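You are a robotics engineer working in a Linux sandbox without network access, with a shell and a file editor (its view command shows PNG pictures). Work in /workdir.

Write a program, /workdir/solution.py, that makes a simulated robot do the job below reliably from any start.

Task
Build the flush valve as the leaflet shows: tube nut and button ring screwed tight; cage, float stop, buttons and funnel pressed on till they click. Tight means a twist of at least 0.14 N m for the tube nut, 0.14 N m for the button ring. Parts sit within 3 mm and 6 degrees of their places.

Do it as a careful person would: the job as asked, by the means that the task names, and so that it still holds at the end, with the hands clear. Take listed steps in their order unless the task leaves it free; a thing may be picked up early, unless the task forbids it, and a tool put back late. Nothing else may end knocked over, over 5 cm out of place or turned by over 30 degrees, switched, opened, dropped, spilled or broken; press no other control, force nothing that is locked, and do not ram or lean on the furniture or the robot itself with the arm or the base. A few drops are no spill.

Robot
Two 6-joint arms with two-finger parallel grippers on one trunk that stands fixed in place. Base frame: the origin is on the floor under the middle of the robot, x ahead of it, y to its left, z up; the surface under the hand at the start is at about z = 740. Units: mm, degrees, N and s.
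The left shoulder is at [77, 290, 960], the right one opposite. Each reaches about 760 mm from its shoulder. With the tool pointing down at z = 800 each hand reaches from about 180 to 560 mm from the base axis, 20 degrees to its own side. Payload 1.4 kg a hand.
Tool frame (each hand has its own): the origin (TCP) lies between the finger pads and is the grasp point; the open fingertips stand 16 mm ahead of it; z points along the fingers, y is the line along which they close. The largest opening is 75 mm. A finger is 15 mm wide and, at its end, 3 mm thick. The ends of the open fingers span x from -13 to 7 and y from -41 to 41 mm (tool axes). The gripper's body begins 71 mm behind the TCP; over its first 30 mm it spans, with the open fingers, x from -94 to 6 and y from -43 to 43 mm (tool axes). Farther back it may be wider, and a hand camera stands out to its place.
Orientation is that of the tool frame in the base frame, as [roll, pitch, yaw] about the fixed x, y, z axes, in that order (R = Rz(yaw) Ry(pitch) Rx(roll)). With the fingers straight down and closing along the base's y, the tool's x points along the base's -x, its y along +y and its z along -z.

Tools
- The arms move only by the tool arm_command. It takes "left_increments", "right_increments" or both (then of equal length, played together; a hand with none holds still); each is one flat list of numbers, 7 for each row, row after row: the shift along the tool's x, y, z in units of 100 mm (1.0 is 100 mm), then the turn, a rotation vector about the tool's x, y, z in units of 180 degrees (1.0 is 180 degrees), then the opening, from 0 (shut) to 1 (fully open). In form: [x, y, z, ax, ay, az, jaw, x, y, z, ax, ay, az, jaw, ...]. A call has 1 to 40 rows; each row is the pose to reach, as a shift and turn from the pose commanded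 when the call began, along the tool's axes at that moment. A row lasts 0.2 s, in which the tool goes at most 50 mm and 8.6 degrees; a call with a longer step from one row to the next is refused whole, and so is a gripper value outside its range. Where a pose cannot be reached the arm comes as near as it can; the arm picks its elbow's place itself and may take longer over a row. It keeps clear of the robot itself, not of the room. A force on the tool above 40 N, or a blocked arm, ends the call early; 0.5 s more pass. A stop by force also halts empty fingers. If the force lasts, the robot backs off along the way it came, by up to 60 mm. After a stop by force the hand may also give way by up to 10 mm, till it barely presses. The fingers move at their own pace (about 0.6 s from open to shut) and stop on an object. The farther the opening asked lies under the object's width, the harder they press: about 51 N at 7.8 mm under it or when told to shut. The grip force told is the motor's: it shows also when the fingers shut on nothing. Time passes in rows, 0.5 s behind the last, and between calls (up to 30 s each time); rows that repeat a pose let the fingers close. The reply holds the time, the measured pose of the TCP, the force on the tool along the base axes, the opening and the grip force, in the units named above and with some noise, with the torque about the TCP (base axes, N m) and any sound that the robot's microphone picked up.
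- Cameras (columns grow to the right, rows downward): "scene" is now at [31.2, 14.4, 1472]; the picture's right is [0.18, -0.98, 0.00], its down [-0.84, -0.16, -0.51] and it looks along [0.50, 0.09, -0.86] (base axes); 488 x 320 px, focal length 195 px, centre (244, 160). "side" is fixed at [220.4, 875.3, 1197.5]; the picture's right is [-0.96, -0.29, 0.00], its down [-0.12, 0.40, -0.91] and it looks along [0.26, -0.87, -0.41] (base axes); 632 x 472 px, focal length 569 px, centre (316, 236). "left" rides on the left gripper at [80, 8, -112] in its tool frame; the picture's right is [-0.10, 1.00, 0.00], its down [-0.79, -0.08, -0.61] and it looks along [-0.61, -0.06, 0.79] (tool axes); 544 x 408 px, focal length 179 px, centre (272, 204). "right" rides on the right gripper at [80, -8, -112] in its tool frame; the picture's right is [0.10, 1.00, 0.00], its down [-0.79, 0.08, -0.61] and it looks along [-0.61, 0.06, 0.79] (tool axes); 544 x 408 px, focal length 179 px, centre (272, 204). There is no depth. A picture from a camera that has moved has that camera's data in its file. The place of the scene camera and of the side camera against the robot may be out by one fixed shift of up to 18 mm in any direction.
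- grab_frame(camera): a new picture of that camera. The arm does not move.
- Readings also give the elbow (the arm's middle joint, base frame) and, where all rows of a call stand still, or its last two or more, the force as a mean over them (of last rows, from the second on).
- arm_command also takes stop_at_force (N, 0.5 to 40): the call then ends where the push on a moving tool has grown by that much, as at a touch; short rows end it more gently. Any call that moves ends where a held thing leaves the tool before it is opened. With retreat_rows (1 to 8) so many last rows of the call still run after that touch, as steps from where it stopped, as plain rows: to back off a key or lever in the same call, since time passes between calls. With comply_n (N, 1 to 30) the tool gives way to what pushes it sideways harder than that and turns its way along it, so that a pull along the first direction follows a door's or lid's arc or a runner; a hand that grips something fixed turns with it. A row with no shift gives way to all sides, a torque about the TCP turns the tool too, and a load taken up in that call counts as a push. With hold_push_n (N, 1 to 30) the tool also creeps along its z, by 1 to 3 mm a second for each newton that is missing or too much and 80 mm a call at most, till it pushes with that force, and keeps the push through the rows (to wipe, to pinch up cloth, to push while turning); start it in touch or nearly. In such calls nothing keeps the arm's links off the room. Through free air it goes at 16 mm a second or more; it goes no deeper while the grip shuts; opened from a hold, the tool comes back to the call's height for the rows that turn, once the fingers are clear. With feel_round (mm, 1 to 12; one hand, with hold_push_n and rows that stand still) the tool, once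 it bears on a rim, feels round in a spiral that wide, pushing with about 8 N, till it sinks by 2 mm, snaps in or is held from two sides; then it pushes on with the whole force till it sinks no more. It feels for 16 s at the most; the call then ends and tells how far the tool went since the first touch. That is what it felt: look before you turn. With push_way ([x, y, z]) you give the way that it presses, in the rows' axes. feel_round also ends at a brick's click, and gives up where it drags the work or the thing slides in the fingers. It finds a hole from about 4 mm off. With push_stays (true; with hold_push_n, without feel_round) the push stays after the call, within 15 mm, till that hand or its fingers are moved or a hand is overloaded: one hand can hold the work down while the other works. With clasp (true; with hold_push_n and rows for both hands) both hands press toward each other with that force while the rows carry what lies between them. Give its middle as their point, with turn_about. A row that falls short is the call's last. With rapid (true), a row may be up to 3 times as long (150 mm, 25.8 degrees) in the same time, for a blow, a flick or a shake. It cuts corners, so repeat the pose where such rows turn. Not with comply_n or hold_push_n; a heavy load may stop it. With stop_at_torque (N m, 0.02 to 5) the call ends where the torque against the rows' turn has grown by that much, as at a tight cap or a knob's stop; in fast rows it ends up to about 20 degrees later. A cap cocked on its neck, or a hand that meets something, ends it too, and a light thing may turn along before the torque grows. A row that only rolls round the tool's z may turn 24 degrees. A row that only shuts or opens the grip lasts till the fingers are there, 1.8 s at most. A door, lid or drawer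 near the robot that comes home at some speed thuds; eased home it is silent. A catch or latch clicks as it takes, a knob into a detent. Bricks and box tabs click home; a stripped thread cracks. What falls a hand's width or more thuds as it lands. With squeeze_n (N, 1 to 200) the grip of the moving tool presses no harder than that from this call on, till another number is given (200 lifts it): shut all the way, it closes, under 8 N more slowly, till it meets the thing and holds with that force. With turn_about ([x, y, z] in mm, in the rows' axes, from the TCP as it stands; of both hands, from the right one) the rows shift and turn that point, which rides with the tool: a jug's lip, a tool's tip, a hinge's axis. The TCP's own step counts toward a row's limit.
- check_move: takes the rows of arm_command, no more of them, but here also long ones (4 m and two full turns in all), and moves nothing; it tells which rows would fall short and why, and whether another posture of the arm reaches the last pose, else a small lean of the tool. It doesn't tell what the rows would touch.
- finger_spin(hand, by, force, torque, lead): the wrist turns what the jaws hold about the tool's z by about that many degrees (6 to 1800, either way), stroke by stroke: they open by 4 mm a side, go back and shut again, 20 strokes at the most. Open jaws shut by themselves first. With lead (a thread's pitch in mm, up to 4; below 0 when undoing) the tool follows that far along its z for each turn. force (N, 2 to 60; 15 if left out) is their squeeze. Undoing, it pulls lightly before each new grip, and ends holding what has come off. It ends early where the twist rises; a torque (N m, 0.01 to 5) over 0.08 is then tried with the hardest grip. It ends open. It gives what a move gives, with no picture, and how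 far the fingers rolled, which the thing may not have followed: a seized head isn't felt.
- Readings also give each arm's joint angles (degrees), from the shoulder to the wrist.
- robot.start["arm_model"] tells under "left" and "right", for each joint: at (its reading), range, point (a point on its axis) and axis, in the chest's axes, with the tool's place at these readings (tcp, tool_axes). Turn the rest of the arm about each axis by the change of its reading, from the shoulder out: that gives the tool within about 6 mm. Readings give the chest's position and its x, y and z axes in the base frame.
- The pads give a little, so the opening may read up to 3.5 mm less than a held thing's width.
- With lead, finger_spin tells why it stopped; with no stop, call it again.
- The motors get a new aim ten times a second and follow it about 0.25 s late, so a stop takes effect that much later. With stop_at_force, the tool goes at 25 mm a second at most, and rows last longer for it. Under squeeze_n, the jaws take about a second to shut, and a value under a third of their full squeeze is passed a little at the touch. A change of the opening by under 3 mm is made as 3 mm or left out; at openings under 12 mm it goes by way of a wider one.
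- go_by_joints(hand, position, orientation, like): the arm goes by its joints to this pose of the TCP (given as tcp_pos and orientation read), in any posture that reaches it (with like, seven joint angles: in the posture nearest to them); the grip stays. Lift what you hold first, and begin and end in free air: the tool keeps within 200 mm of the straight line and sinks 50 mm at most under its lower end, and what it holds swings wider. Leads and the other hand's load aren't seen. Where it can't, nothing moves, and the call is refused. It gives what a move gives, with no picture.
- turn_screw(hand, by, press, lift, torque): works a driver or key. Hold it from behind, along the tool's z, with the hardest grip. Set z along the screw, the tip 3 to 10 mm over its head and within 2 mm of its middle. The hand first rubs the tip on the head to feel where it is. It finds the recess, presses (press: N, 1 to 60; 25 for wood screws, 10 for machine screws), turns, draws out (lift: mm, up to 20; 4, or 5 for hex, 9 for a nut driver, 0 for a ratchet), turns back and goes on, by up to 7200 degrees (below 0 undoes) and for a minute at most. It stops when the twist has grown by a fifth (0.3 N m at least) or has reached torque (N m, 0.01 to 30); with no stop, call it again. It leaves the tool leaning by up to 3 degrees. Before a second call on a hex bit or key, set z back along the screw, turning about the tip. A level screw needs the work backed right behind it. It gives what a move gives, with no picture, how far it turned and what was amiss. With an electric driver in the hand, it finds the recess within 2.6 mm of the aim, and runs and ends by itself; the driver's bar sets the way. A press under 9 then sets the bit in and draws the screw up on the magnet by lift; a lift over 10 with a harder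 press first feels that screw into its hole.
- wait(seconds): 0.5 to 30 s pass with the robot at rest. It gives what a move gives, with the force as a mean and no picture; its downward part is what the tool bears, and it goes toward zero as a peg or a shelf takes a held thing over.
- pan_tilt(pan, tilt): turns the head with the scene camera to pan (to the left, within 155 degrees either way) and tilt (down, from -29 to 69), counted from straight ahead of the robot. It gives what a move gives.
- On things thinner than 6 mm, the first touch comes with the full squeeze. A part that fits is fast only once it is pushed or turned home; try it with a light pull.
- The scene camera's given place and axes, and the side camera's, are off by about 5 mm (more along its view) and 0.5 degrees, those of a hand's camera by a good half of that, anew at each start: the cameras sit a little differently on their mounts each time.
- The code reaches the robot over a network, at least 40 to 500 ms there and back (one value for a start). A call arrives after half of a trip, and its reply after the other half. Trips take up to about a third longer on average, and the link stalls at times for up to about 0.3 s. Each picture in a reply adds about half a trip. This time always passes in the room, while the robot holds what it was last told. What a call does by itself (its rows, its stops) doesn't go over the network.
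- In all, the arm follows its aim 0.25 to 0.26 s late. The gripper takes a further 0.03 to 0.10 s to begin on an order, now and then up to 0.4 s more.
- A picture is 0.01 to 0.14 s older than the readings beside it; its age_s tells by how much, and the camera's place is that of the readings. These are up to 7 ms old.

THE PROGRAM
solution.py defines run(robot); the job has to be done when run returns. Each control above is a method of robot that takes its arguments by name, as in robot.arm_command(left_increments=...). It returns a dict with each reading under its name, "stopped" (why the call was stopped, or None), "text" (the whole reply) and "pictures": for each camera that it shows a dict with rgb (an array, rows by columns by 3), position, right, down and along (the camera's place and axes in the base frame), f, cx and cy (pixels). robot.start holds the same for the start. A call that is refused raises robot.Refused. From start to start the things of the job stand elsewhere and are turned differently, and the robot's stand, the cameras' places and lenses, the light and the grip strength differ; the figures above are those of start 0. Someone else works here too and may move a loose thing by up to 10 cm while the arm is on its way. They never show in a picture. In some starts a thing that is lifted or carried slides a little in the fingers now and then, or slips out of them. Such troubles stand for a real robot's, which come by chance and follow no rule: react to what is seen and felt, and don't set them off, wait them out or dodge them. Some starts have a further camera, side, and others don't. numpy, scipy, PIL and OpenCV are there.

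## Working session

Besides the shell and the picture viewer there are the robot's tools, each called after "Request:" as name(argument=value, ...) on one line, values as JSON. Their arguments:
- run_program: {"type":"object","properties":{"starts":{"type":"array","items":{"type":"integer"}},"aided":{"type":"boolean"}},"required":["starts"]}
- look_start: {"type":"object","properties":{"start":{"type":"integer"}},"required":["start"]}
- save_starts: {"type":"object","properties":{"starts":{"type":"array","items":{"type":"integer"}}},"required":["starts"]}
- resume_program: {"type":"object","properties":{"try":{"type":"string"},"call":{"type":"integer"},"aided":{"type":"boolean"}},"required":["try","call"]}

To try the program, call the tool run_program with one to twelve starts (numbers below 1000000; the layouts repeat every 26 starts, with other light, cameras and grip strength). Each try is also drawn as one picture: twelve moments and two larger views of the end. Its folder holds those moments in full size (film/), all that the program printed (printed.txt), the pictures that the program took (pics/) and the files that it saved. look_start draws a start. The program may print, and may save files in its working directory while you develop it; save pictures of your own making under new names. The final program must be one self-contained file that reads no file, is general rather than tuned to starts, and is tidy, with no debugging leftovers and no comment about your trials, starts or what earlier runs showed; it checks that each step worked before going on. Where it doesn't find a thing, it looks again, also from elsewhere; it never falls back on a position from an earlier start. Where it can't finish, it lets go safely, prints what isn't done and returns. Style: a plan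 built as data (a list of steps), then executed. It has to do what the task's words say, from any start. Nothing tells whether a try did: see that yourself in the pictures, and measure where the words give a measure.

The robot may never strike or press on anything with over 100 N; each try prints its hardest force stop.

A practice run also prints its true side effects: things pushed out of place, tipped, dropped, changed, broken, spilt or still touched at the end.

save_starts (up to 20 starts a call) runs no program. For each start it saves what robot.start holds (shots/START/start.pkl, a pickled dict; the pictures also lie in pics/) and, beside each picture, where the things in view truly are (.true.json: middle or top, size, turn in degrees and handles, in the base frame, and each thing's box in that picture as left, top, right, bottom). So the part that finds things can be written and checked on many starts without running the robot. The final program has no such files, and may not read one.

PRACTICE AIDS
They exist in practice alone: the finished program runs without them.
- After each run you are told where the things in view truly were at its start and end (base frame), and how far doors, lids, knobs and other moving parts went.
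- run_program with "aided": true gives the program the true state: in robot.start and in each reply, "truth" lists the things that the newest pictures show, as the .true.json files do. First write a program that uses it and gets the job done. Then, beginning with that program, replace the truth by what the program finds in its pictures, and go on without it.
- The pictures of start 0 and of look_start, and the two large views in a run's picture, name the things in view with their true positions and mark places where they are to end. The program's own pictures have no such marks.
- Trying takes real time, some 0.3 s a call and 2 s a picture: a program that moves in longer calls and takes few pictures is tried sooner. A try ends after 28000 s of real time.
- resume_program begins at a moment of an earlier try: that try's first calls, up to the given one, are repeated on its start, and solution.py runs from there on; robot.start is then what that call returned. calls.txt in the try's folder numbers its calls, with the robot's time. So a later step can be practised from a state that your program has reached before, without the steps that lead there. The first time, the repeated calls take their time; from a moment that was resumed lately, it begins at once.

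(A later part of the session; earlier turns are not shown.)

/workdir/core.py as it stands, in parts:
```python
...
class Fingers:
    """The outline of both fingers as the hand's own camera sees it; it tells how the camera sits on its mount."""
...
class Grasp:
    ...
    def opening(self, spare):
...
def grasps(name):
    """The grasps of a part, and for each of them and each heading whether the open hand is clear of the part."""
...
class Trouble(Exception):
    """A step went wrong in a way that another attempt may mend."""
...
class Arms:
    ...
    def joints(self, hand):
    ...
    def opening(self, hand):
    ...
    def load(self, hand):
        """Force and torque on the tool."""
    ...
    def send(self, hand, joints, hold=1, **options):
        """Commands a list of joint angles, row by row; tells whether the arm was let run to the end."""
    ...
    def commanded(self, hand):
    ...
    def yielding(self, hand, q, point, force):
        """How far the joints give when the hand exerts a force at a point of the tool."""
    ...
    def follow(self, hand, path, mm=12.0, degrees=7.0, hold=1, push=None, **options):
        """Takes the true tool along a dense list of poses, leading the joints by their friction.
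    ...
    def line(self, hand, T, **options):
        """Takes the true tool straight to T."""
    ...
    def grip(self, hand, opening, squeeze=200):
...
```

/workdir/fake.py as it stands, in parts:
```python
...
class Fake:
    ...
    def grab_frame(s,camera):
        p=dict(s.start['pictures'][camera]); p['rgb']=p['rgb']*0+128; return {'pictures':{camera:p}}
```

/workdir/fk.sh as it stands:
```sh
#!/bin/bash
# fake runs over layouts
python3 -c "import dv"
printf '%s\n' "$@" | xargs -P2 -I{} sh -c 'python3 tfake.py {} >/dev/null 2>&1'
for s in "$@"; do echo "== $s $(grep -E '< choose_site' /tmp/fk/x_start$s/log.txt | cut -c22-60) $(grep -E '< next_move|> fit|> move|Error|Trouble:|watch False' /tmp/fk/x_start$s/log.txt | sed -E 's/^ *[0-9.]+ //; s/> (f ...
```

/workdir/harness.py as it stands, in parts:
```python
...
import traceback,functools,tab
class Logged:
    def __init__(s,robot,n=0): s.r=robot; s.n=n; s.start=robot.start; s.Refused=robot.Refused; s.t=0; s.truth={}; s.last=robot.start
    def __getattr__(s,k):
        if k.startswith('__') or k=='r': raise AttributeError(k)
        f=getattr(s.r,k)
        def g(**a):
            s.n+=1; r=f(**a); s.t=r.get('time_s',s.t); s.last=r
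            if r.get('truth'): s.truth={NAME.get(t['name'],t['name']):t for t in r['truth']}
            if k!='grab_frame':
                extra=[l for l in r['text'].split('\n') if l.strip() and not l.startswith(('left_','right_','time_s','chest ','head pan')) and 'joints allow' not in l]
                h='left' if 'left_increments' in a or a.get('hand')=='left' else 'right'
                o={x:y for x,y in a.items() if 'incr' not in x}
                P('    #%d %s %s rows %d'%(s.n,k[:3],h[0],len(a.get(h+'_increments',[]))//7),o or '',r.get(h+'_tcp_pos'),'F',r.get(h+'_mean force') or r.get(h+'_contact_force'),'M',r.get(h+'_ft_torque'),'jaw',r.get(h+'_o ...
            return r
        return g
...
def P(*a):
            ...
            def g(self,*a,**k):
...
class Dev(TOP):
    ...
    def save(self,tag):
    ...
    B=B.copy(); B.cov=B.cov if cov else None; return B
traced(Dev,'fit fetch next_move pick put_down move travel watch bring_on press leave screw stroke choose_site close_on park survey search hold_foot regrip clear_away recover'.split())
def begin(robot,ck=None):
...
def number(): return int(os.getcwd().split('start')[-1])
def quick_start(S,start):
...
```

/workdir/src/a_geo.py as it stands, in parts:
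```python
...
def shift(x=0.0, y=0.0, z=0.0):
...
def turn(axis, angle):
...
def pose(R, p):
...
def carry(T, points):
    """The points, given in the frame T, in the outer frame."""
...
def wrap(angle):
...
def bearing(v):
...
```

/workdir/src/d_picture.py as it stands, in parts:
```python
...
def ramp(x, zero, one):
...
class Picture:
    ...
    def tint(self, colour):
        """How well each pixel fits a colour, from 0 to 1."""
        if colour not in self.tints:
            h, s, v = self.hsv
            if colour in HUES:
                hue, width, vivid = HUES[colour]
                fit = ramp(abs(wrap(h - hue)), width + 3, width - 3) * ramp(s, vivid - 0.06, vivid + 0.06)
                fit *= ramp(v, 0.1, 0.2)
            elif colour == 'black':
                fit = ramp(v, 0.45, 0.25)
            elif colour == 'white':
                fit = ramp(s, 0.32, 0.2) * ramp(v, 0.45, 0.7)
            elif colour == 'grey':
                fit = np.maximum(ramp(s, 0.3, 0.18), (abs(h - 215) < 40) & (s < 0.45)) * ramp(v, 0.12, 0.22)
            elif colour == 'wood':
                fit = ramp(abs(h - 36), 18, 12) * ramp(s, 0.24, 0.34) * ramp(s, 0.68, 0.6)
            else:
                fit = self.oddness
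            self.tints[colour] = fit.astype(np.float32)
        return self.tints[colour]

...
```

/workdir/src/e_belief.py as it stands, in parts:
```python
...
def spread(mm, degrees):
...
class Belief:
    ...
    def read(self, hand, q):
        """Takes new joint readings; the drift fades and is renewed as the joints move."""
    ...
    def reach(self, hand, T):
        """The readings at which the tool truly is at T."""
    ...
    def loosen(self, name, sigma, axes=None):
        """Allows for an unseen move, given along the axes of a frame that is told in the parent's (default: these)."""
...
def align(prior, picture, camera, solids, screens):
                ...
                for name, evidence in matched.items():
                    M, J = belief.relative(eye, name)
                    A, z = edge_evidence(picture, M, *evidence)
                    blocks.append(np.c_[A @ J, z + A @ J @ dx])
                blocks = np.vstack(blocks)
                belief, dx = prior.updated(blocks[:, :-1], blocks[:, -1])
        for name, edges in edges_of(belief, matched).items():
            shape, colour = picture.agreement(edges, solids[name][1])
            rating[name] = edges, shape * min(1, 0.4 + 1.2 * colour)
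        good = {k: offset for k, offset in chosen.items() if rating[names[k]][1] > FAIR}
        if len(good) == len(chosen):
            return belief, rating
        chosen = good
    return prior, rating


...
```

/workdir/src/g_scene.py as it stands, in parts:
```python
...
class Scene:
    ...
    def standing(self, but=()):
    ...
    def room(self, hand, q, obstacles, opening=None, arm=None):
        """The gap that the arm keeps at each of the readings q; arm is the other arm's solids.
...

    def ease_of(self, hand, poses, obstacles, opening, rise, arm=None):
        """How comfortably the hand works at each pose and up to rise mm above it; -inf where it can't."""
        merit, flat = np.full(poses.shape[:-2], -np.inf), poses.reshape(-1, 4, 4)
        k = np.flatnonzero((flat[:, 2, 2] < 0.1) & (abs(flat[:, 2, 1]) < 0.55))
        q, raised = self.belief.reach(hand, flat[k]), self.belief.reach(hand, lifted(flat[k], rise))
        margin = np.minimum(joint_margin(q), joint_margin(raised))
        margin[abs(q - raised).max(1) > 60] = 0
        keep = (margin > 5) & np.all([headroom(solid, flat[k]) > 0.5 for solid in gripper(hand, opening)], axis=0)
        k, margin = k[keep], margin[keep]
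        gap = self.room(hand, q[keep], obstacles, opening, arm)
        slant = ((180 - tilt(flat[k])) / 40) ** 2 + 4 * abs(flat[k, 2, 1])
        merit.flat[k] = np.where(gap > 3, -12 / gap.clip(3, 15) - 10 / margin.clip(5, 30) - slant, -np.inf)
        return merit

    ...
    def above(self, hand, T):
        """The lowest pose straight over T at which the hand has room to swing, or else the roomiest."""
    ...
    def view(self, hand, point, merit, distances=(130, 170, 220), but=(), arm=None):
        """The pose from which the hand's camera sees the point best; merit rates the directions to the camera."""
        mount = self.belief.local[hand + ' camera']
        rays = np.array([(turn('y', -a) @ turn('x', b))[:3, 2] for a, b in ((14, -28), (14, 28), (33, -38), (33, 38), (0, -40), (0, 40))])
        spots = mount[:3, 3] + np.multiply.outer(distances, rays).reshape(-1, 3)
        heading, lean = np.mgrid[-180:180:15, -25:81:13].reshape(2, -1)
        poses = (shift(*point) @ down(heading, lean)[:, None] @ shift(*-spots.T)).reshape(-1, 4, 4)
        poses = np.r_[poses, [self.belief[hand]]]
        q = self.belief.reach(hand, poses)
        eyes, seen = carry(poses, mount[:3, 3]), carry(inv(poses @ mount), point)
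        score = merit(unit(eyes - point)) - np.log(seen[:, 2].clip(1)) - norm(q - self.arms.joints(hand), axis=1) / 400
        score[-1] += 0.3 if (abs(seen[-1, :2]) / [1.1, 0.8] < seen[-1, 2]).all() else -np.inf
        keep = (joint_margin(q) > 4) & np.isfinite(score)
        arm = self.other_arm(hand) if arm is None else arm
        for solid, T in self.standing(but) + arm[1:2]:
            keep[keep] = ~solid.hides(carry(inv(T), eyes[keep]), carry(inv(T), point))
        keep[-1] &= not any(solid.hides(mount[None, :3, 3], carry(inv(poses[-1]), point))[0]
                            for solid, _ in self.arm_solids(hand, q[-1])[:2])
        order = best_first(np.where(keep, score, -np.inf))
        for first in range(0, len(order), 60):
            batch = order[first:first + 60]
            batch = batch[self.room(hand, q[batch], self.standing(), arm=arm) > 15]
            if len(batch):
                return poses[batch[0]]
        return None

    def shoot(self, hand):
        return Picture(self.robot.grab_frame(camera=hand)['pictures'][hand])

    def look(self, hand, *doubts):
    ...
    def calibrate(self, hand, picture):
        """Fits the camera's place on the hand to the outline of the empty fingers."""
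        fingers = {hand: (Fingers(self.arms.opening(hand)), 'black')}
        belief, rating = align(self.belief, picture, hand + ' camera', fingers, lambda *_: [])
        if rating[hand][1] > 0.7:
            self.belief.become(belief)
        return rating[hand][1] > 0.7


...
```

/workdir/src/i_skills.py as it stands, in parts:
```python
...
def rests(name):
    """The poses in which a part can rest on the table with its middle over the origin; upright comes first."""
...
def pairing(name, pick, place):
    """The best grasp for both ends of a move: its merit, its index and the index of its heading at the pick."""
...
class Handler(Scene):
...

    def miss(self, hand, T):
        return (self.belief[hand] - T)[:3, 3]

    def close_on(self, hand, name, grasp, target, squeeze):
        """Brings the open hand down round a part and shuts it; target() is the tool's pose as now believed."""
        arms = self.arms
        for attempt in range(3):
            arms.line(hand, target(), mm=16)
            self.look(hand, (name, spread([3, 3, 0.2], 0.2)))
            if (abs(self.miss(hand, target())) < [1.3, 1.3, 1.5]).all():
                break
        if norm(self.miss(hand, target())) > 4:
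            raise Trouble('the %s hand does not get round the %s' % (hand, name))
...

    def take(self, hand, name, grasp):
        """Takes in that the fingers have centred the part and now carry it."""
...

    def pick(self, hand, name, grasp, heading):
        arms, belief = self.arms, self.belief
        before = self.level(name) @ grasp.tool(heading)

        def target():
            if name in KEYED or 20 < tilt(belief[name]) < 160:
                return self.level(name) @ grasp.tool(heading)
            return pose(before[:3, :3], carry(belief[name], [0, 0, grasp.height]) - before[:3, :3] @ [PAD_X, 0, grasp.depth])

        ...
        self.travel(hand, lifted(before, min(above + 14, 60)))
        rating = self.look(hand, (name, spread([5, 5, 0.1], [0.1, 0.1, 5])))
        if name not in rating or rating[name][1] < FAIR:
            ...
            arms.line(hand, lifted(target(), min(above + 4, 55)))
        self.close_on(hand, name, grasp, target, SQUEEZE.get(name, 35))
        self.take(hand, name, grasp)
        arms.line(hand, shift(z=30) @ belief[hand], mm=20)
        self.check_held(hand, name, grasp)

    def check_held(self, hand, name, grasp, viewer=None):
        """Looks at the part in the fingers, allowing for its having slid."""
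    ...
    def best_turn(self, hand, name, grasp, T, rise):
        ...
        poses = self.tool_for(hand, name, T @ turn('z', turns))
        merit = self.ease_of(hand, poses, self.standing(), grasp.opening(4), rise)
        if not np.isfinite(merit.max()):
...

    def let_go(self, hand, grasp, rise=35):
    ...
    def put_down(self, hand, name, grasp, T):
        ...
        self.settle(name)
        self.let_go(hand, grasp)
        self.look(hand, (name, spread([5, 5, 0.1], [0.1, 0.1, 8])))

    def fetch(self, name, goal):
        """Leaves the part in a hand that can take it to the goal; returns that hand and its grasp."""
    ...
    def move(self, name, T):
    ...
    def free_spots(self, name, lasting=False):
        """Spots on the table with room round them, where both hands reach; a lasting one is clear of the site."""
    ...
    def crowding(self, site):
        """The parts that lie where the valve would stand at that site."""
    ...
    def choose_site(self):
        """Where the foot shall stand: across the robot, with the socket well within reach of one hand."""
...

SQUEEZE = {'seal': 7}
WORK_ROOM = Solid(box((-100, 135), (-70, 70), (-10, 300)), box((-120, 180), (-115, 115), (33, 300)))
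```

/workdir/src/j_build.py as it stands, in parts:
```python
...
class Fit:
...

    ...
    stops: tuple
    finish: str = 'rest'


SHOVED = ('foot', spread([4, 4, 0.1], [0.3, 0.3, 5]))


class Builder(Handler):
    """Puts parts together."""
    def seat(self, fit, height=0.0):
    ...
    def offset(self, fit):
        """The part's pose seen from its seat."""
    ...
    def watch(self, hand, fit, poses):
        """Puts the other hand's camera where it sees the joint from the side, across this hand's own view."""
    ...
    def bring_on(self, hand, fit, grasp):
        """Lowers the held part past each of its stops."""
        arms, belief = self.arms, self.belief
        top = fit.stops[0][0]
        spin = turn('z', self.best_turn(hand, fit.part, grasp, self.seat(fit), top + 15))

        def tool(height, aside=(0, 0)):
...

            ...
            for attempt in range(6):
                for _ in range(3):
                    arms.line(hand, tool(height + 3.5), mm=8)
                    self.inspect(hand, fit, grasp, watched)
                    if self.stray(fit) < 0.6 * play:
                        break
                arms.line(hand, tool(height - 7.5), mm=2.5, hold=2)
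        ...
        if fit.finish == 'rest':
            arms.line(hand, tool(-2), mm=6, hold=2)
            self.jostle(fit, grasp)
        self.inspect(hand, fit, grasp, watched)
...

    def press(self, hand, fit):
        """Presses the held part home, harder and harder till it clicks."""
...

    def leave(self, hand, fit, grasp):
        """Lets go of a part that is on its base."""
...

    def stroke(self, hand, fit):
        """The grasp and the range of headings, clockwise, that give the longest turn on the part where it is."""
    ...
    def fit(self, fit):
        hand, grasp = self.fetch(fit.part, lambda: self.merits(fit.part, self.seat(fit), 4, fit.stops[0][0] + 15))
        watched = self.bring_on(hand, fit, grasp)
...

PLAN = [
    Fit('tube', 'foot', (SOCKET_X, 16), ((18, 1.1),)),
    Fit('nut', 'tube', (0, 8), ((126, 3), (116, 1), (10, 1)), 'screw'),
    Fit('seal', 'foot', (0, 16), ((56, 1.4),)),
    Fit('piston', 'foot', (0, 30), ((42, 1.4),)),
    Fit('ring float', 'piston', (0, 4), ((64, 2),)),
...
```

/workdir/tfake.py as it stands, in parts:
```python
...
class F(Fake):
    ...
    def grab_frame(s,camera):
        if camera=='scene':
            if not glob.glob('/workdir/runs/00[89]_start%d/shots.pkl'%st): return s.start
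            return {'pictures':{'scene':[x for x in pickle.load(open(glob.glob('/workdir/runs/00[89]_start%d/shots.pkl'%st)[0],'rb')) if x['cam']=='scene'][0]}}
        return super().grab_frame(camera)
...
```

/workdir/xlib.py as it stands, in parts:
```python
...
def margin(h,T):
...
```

View /workdir/v/a.png

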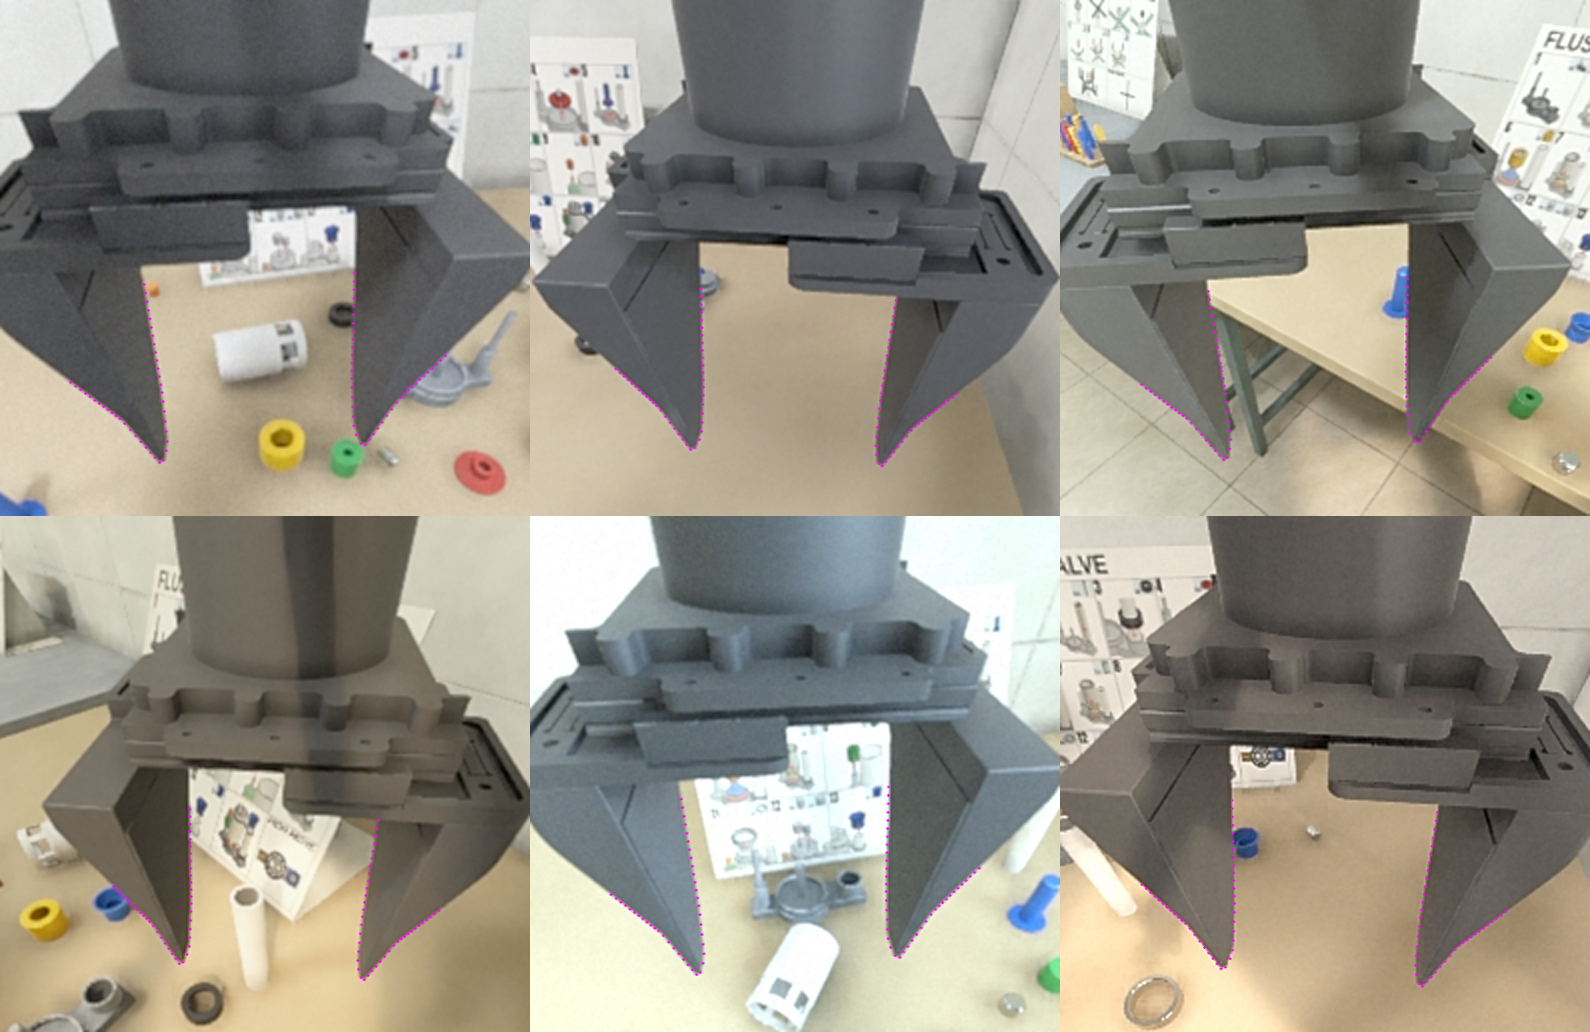

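```bash
cd /workdir && python3 - <<'EOF'
def sub(p,*pairs):
    s=open(p).read()
    for a,b in pairs:
        assert a in s,(p,a); s=s.replace(a,b)
    open(p,'w').write(s)
sub('src/d_picture.py',("""            elif colour == 'black':
                fit = ramp(v, 0.45, 0.25)""","""            elif colour in ('black', 'dark'):
                fit = ramp(v, 0.45, 0.25) if colour == 'black' else ramp(v, 0.8, 0.55)"""))
sub('src/e_belief.py',("min(1, 0.4 + 1.2 * colour)","min(1, 0.6 + colour)"))
sub('src/g_scene.py',("(Fingers(self.arms.opening(hand)), 'black')","(Fingers(self.arms.opening(hand)), 'dark')"),
("""    def shoot(self, hand):
        return Picture(self.robot.grab_frame(camera=hand)['pictures'][hand])
""","""    def shoot(self, camera):
        \"\"\"A picture taken with both arms at rest.\"\"\"
        for _ in range(4):
            before = np.array([self.belief[hand][:3, 3] for hand in SIDE])
            self.arms.take(self.robot.grab_frame(camera=camera))
            if abs(before - [self.belief[hand][:3, 3] for hand in SIDE]).max() < 0.7:
                break
        return Picture(self.arms.reply['pictures'][camera])
"""),
("/ [1.1, 0.8] <","/ [0.9, 0.6] <"),
("def ease_of(self, hand, poses, obstacles, opening, rise, arm=None):","def ease_of(self, hand, poses, obstacles, opening, rise, strict=True):"),
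("(margin > 5) &","(margin > (7 if strict else 1)) &"),
("gap = self.room(hand, q[keep], obstacles, opening, arm)","gap = self.room(hand, q[keep], obstacles, opening)"),
("np.where(gap > 3, -12 / gap.clip(3, 15) - 10 / margin.clip(5, 30) - slant, -np.inf)","np.where(gap > (3 if strict else 0.5), -12 / gap.clip(0.5, 15) - 12 / margin.clip(1, 30) - slant, -np.inf)"))
sub('src/i_skills.py',("merit = self.ease_of(hand, poses, self.standing(), grasp.opening(4), rise)","merit = self.ease_of(hand, poses, self.standing(), grasp.opening(4), rise, strict=False)"),
("SQUEEZE = {'seal': 7}","SQUEEZE = {'seal': 2.5}"),
("""    def pick(self, hand, name, grasp, heading):
        arms, belief""","""    def pick(self, hand, name, grasp, heading):
        self.seize(hand, name, grasp, heading, SQUEEZE.get(name, 35))
        self.take(hand, name, grasp)
        self.arms.line(hand, shift(z=30) @ self.belief[hand], mm=20)
        self.check_held(hand, name, grasp)

    def seize(self, hand, name, grasp, heading, squeeze):
        arms, belief"""),
("""        self.close_on(hand, name, grasp, target, SQUEEZE.get(name, 35))
        self.take(hand, name, grasp)
        arms.line(hand, shift(z=30) @ belief[hand], mm=20)
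        self.check_held(hand, name, grasp)
""","""        self.close_on(hand, name, grasp, target, squeeze)
"""),
("""        rating = self.look(hand, (name, spread([5, 5, 0.1], [0.1, 0.1, 5])))""","""        rating = self.look(hand, self.doubt(name))"""),
("""            self.look(hand, (name, spread([3, 3, 0.2], 0.2)))""","""            self.look(hand, self.doubt(name))"""),
("""        self.look(hand, (name, spread([5, 5, 0.1], [0.1, 0.1, 8])))""","""        self.look(hand, self.doubt(name))"""),
("""    def miss(self""","""    def doubt(self, name):
        \"\"\"How a part, with what it sits on, may have slid on the table.\"\"\"
        while self.belief.parent[name]:
            name = self.belief.parent[name]
        return name, spread([4, 4, 0.1], [0.1, 0.1, 6])

    def miss(self"""))
s=open('src/j_build.py').read()
a=s.index("    def press(self"); b=s.index("    def leave(")
s=s[:a]+'''    def bear(self, hand, q, point, start, end):
        """Changes the downward push at a point of the tool; q is the command at which the hand just touches."""
        forces = np.linspace(start, end, int(abs(end - start) / 5) + 2)[1:]
        return self.arms.send(hand, [q + self.arms.yielding(hand, q, point, [0, 0, -f]) for f in forces], hold=2)

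    def press(self, hand, fit):
        """Presses the part in the fingers home, harder and harder till it clicks."""
        arms = self.arms
        q, point, last = arms.commanded(hand), (inv(self.belief[hand]) @ self.belief[fit.part])[:3, 3], 0
        arms.heard = ''
        for force in (8, 15, 21, 26, 30, 33):
            if not self.bear(hand, q, point, last, force):
                return 'click' in arms.heard
            last = force
            if 'click' in arms.heard:
                break
        self.bear(hand, arms.joints(hand), point, last, 0)
        return 'click' in arms.heard

    def regrip(self, fit):
        """Takes a part that is on its base from above."""
        merits = self.merits(fit.part, self.belief[fit.part], 5, 25)
        steep = np.array([[-(g.lean / 15) ** 2] for g in grasps(fit.part)[0]])
        hand = max(SIDE, key=lambda h: (merits[h] + steep).max())
        merit, k, heading = pairing(fit.part, merits[hand], steep)
        if not np.isfinite(merit):
            raise Trouble('the %s cannot be gripped in its place' % fit.part)
        grasp = grasps(fit.part)[0][k]
        self.seize(hand, fit.part, grasp, HEADINGS[heading], 200)
        return hand, grasp

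'''+s[b:]
a=s.index("    def stroke(self"); b=s.index("PLAN = [")
s=s[:a]+'''    def stroke(self, fit):
        """The hand, grasp, first heading and clockwise angle that give the longest turn on the part where it is."""
        T, every, options = self.belief[fit.part], grasps(fit.part)[0], []
        for hand, merit in self.merits(fit.part, T, 4, 10).items():
            for k in np.flatnonzero(np.isfinite(merit).sum(1) > 1):
                q = self.belief.reach(hand, T @ every[k].tool(HEADINGS))
                for first in range(len(HEADINGS)):
                    worth, i = 0, first
                    while merit[k, i] > -6 and abs(q[i] - q[min(i + 1, first)]).max() < 40 and first - i < 13:
                        worth, i = worth + 1 / (1 - 0.2 * merit[k, i]), i - 1
                    options.append((worth, hand, every[k], HEADINGS[first], 15 * (first - i - 1)))
        return max(options, key=lambda option: option[0])[1:]

    def orbit(self, hand, fit, angle, push=0.0, **options):
        """Turns the hand clockwise about the part's axis."""
        axis, T = self.belief[fit.part], self.belief[hand]
        path = axis @ turn('z', -np.linspace(0, angle, int(abs(angle) / 3) + 2)) @ inv(axis) @ T
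        return self.arms.follow(hand, path, push=((inv(T) @ axis)[:3, 3], [0, 0, -push]), **options)

    def fit(self, fit):
        hand, grasp = self.fetch(fit.part, lambda: self.merits(fit.part, self.seat(fit), 4, fit.stops[0][0] + 15))
        watched = self.bring_on(hand, fit, grasp)
        clicked = fit.finish != 'click' or abs(grasp.lean) <= 20 and self.press(hand, fit)
        self.leave(hand, fit, grasp)
        for camera in [hand] + [OTHER[hand]] * watched:
            self.look(camera, SHOVED)
        if not clicked:
            hand, grasp = self.regrip(fit)
            self.press(hand, fit)
            self.let_go(hand, grasp)
            self.belief.loosen(fit.part, spread([0.1, 0.1, 2], 0.5))
            self.look(hand, SHOVED)


'''+s[b:]
s=s.replace("""            arms.line(hand, tool(-2), mm=6, hold=2)
""","""            for _ in range(3):
                before = self.offset(fit)[2, 3]
                if arms.line(hand, tool(-2), mm=5, stop_at_force=7) or before - self.offset(fit)[2, 3] < 2:
                    break
""").replace("((126, 3), (116, 1), (10, 1))","((116, 1.2), (7, 1))").replace("        top = fit.stops[0][0]\n","        top = fit.clear\n").replace("fit.stops[0][0] + 15","fit.clear + 15")
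s=s.replace("""    finish: str = 'rest'
""","""    finish: str = 'rest'

    @property
    def clear(self):
        \"\"\"The height over the seat at which the part is free of everything.\"\"\"
        return self.stops[0][0] + 10 * (self.part == 'nut')
""")
open('src/j_build.py','w').write(s)
sub('harness.py',("not l.startswith(('left_','right_','time_s','chest ','head pan'))","not l.startswith(KNOWN)"),
("class Logged:","KNOWN=tuple([h+'_'+k+':' for h in SIDE for k in 'tcp_pos,orientation,contact_force,mean force,ft_torque,opening,gripper_force,joint angles,elbow'.split(',')]+['time_s','chest ','head pan','stops so far'])\nclass Logged:"),
("            if k!='grab_frame':\n                extra=[l for l in r['text'].split('\\n') if l.strip() and not l.startswith(KNOWN) and 'joints allow' not in l]\n","            extra=[l for l in r['text'].split('\\n') if l.strip() and not l.startswith(KNOWN) and 'joints allow' not in l and l!=r['stopped']]\n            if s.n<6: P(repr(r['text']),list(r))\n            if k!='grab_frame':\n"),
("search hold_foot","search seize hold_foot"))
EOF
cat > solution.py <<'EOF'
import sys; sys.path.insert(0,'/workdir')
from harness import *
N=13
def screw(S,fit):
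    A,B=S.arms,S.belief; hand,grasp,first,span=S.stroke(fit); S.seize(hand,fit.part,grasp,first,20)
    home=inv(B[fit.part])@B[hand]
    w=S.watch(hand,fit,[B[fit.part]@turn('z',-a)@home for a in np.linspace(0,span,5)])
    def look():
        B.loosen('foot',spread([1.5,1.5,.02],[.1,.1,2])); B.loosen(fit.part,spread([.1,.1,.7],.3)); y=bearing(B['foot'][:2,0])
        for c in [OTHER[hand]]*w+[hand]: S.look(c,('foot',spread([8,8,.1],[.2,.2,25])))
        t=S.robot.truth; P('TRUE',[(n,t[n]['centre'],t[n]['yaw']) for n in ('foot',fit.part) if n in t])
        return wrap(bearing(B['foot'][:2,0])-y)
    total=0
    for k in range(14):
        done=0; turned=0
        while done<span-1 and abs(turned)<6:
            step=min(30,span-done); S.orbit(hand,fit,step,push=4,hold=2); done+=step; total+=step
            if done%60==0 or done>=span-1 or abs(A.load(hand)[5])>.12: turned=look()
        P('STROKE',k,total,turned)
        A.line(hand,B[hand],hold=0); A.grip(hand,grasp.opening(4))
        if abs(turned)>6: look()
        goal=B[fit.part]@grasp.tool(first); back=wrap(bearing(goal[:2,1])-bearing(B[hand][:2,1])+90)-90 if 0 else done
        S.orbit(hand,fit,-done); 
        T=pose(B[hand][:3,:3],carry(B[fit.part],[0,0,grasp.height])-B[hand][:3,:3]@[PAD_X,0,grasp.depth]); A.line(hand,T)
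        A.grip(hand,0,200 if abs(turned)>6 else 20)
        if abs(turned)>6: break
    q=A.commanded(hand); pt=(inv(B[hand])@B[fit.part])[:3,3]; axis,T=B[fit.part],B[hand]
    for F in (12,25):
        S.bear(hand,q,pt,0,F)
        for a in range(3,19,3):
            qa=q+B.reach(hand,axis@turn('z',-a)@inv(axis)@T)-B.reach(hand,T)
            A.send(hand,[qa+A.yielding(hand,qa,pt,[0,0,-F])],hold=2); P('TIGHT',F,a,'hand turned %.1f'%wrap(bearing(B[hand][:2,1])-bearing(T[:2,1])),A.load(hand))
        S.bear(hand,A.joints(hand),pt,F,0); look(); q=A.commanded(hand); axis,T=B[fit.part],B[hand]
    S.let_go(hand,grasp); look()
def run(robot):
    S=begin(robot); B=S.belief
    try:
        quick_start(S,number())
        hand,S.site=S.choose_site()
        for n in S.crowding(S.site):
            S.move(n,shift(*S.free_spots(n,True)[0])@rests(n)[0])
        S.move('foot',S.site); S.save('foot')
        for fit in PLAN[:N]:
            S.focus=fit; S.fit(fit); S.save(fit.part)
            if fit.finish=='screw': screw(S,fit); S.save(fit.part+' tight')
    except Exception: S.save('fail'); P(traceback.format_exc()); print(traceback.format_exc()[-200:])
EOF
sed -i "s/return {'pictures':{camera:p}}/return {**s.r,'pictures':{camera:p}}/" fake.py; sed -i "s/return {'pictures':{'scene':\[x/return {**s.r,'pictures':{'scene':[x/; s/: return s.start$/: return {**s.r,'pictures':s.start['pictures']}/" tfake.py
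./fk.sh 24 11 25 14 7 20; grep -h '< stroke' /tmp/fk/x_start{24,11,25,14,7,20}/log.txt
```

```text
== 24 (right,T(325,-45,740;yaw -90 tilt 0)) c |seal  r0 |button ring r0 |foot  l5 |tube r25 |nut r-30 |seal r-15 |piston l0 |ring float l35 |cage l-55 < watch False cpu 0.0 |side float l-15 |float stop l10 core.Trouble: the float stop cannot be gripped in its place 
== 11 (left,T(325,45,740;yaw 90 tilt 0)) cpu  |ring float l15 |large button r0 |foot  l0 |tube r15 |nut r0T l-30 |seal l-15 |piston l5 |ring float l10 |cage l65 < watch False cpu 0.0 |side float r-15 |float stop l5 core.Trouble: the float stop cannot be gripped in its place 
== 25 (right,T(325,-45,740;yaw -90 tilt 0)) c |ring float l0 |cover  r0 |button ring l0 |foot  l40T r0 |tube r20 |nut l0T r-25 |seal l-10 |piston l0 |ring float l35 |cage l65 < watch False cpu 0.0 |side float l-15 |float stop l10 |cover r5 |button ring l0 < watch False cpu 1.8 |small button r90T l60 |large button r15 core.Trouble: the large button cannot be gripped in its place 
== 14 (left,T(430,135,740;yaw 90 tilt 0)) cpu |seal  l0T r0 |foot  l10 |tube r40 |nut l-30 |seal r-30 |piston l15 |ring float l10 |cage l-40 < watch False cpu 0.1 |side float l45 < watch False cpu 0.1 |float stop l45 |cover r0T l10 |button ring r0T l0 |small button r75 |large button l35 |funnel r45 core.Trouble: no free way for the left hand 
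== 7 (left,T(280,30,740;yaw 90 tilt 0)) cpu  |nut  r0 |foot  l10 |tube r25 |nut r0T l-25 |seal l-15 |piston r0 |ring float l5 < watch False cpu 0.2 |cage l75T l10 < watch False cpu 0.0 core.Trouble: the cage cannot be gripped in its place 
== 20 (left,T(370,105,740;yaw 90 tilt 0)) cpu |piston  l10 |foot  l-10 |tube r30 |nut r0T l-25 |seal r0T l-15 |piston l10 |ring float l5 |cage l65 < watch False cpu 0.0 |side float l45T l0 < watch False cpu 0.3 |float stop r15 core.Trouble: the float stop cannot be gripped in its place 
 146.8 < stroke (right,G(h9.5 l-25),-180.00,120) cpu 0.4
 162.8 < stroke (left,G(h9.5 l-30),-120.00,90) cpu 0.3
 195.0 < stroke (right,G(h9.5 l-25),-165.00,105) cpu 0.4
 796.8 < stroke (right,G(h9 l5),105.00,180) cpu 0.4
 142.6 < stroke (left,G(h9.5 l-25),30.00,75) cpu 0.3
 747.8 < stroke (left,G(h9 l5),-105.00,180) cpu 0.3
 154.0 < stroke (left,G(h9.5 l-30),75.00,105) cpu 0.4
 165.0 < stroke (left,G(h9.5 l-25),-150.00,120) cpu 0.3
```

```bash
cd /workdir && ls && wc -l src/*.py *.py && cat solution.py
```

```text
__pycache__
build.py
core.py
dv.py
fake.py
fit.pkl
fit.py
fit2.py
fk.sh
harness.py
kin_test.py
lg.sh
mont.py
ov.py
pics
runs
shots
solution.py
src
start0
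t1.py
t10.py
t2.py
t3.py
t4.py
t5.py
t6.py
t7.py
t8.py
t9.py
tab.py
tfake.py
v
v1.py
v2.py
xerr.py
xerr2.py
xfing.py
xfit.py
xlib.py
xmod.py
xvis.py
   159 src/a_geo.py
   254 src/b_solid.py
    80 src/c_parts.py
   184 src/d_picture.py
   241 src/e_belief.py
   123 src/f_arms.py
   232 src/g_scene.py
    46 src/h_find.py
   239 src/i_skills.py
   197 src/j_build.py
     3 build.py
  1755 core.py
    25 dv.py
    16 fake.py
    84 fit.py
    52 fit2.py
    85 harness.py
    23 kin_test.py
    15 mont.py
    16 ov.py
    46 solution.py
     9 t1.py
    15 t10.py
     8 t2.py
    16 t3.py
    27 t4.py
    23 t5.py
    14 t6.py
    13 t7.py
    11 t8.py
     6 t9.py
    18 tab.py
    26 tfake.py
    20 v1.py
    12 v2.py
    39 xerr.py
    27 xerr2.py
    27 xfing.py
    65 xfit.py
    91 xlib.py
    46 xmod.py
   133 xvis.py
  4521 total
import sys; sys.path.insert(0,'/workdir')
from harness import *
N=13
def screw(S,fit):
    A,B=S.arms,S.belief; hand,grasp,first,span=S.stroke(fit); S.seize(hand,fit.part,grasp,first,20)
    home=inv(B[fit.part])@B[hand]
    w=S.watch(hand,fit,[B[fit.part]@turn('z',-a)@home for a in np.linspace(0,span,5)])
    def look():
        B.loosen('foot',spread([1.5,1.5,.02],[.1,.1,2])); B.loosen(fit.part,spread([.1,.1,.7],.3)); y=bearing(B['foot'][:2,0])
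        for c in [OTHER[hand]]*w+[hand]: S.look(c,('foot',spread([8,8,.1],[.2,.2,25])))
        t=S.robot.truth; P('TRUE',[(n,t[n]['centre'],t[n]['yaw']) for n in ('foot',fit.part) if n in t])
        return wrap(bearing(B['foot'][:2,0])-y)
    total=0
    for k in range(14):
        done=0; turned=0
        while done<span-1 and abs(turned)<6:
            step=min(30,span-done); S.orbit(hand,fit,step,push=4,hold=2); done+=step; total+=step
            if done%60==0 or done>=span-1 or abs(A.load(hand)[5])>.12: turned=look()
        P('STROKE',k,total,turned)
        A.line(hand,B[hand],hold=0); A.grip(hand,grasp.opening(4))
        if abs(turned)>6: look()
        goal=B[fit.part]@grasp.tool(first); back=wrap(bearing(goal[:2,1])-bearing(B[hand][:2,1])+90)-90 if 0 else done
        S.orbit(hand,fit,-done); 
        T=pose(B[hand][:3,:3],carry(B[fit.part],[0,0,grasp.height])-B[hand][:3,:3]@[PAD_X,0,grasp.depth]); A.line(hand,T)
        A.grip(hand,0,200 if abs(turned)>6 else 20)
        if abs(turned)>6: break
    q=A.commanded(hand); pt=(inv(B[hand])@B[fit.part])[:3,3]; axis,T=B[fit.part],B[hand]
    for F in (12,25):
        S.bear(hand,q,pt,0,F)
        for a in range(3,19,3):
            qa=q+B.reach(hand,axis@turn('z',-a)@inv(axis)@T)-B.reach(hand,T)
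            A.send(hand,[qa+A.yielding(hand,qa,pt,[0,0,-F])],hold=2); P('TIGHT',F,a,'hand turned %.1f'%wrap(bearing(B[hand][:2,1])-bearing(T[:2,1])),A.load(hand))
        S.bear(hand,A.joints(hand),pt,F,0); look(); q=A.commanded(hand); axis,T=B[fit.part],B[hand]
    S.let_go(hand,grasp); look()
def run(robot):
    S=begin(robot); B=S.belief
    try:
        quick_start(S,number())
        hand,S.site=S.choose_site()
        for n in S.crowding(S.site):
            S.move(n,shift(*S.free_spots(n,True)[0])@rests(n)[0])
        S.move('foot',S.site); S.save('foot')
        for fit in PLAN[:N]:
            S.focus=fit; S.fit(fit); S.save(fit.part)
            if fit.finish=='screw': screw(S,fit); S.save(fit.part+' tight')
    except Exception: S.save('fail'); P(traceback.format_exc()); print(traceback.format_exc()[-200:])
```

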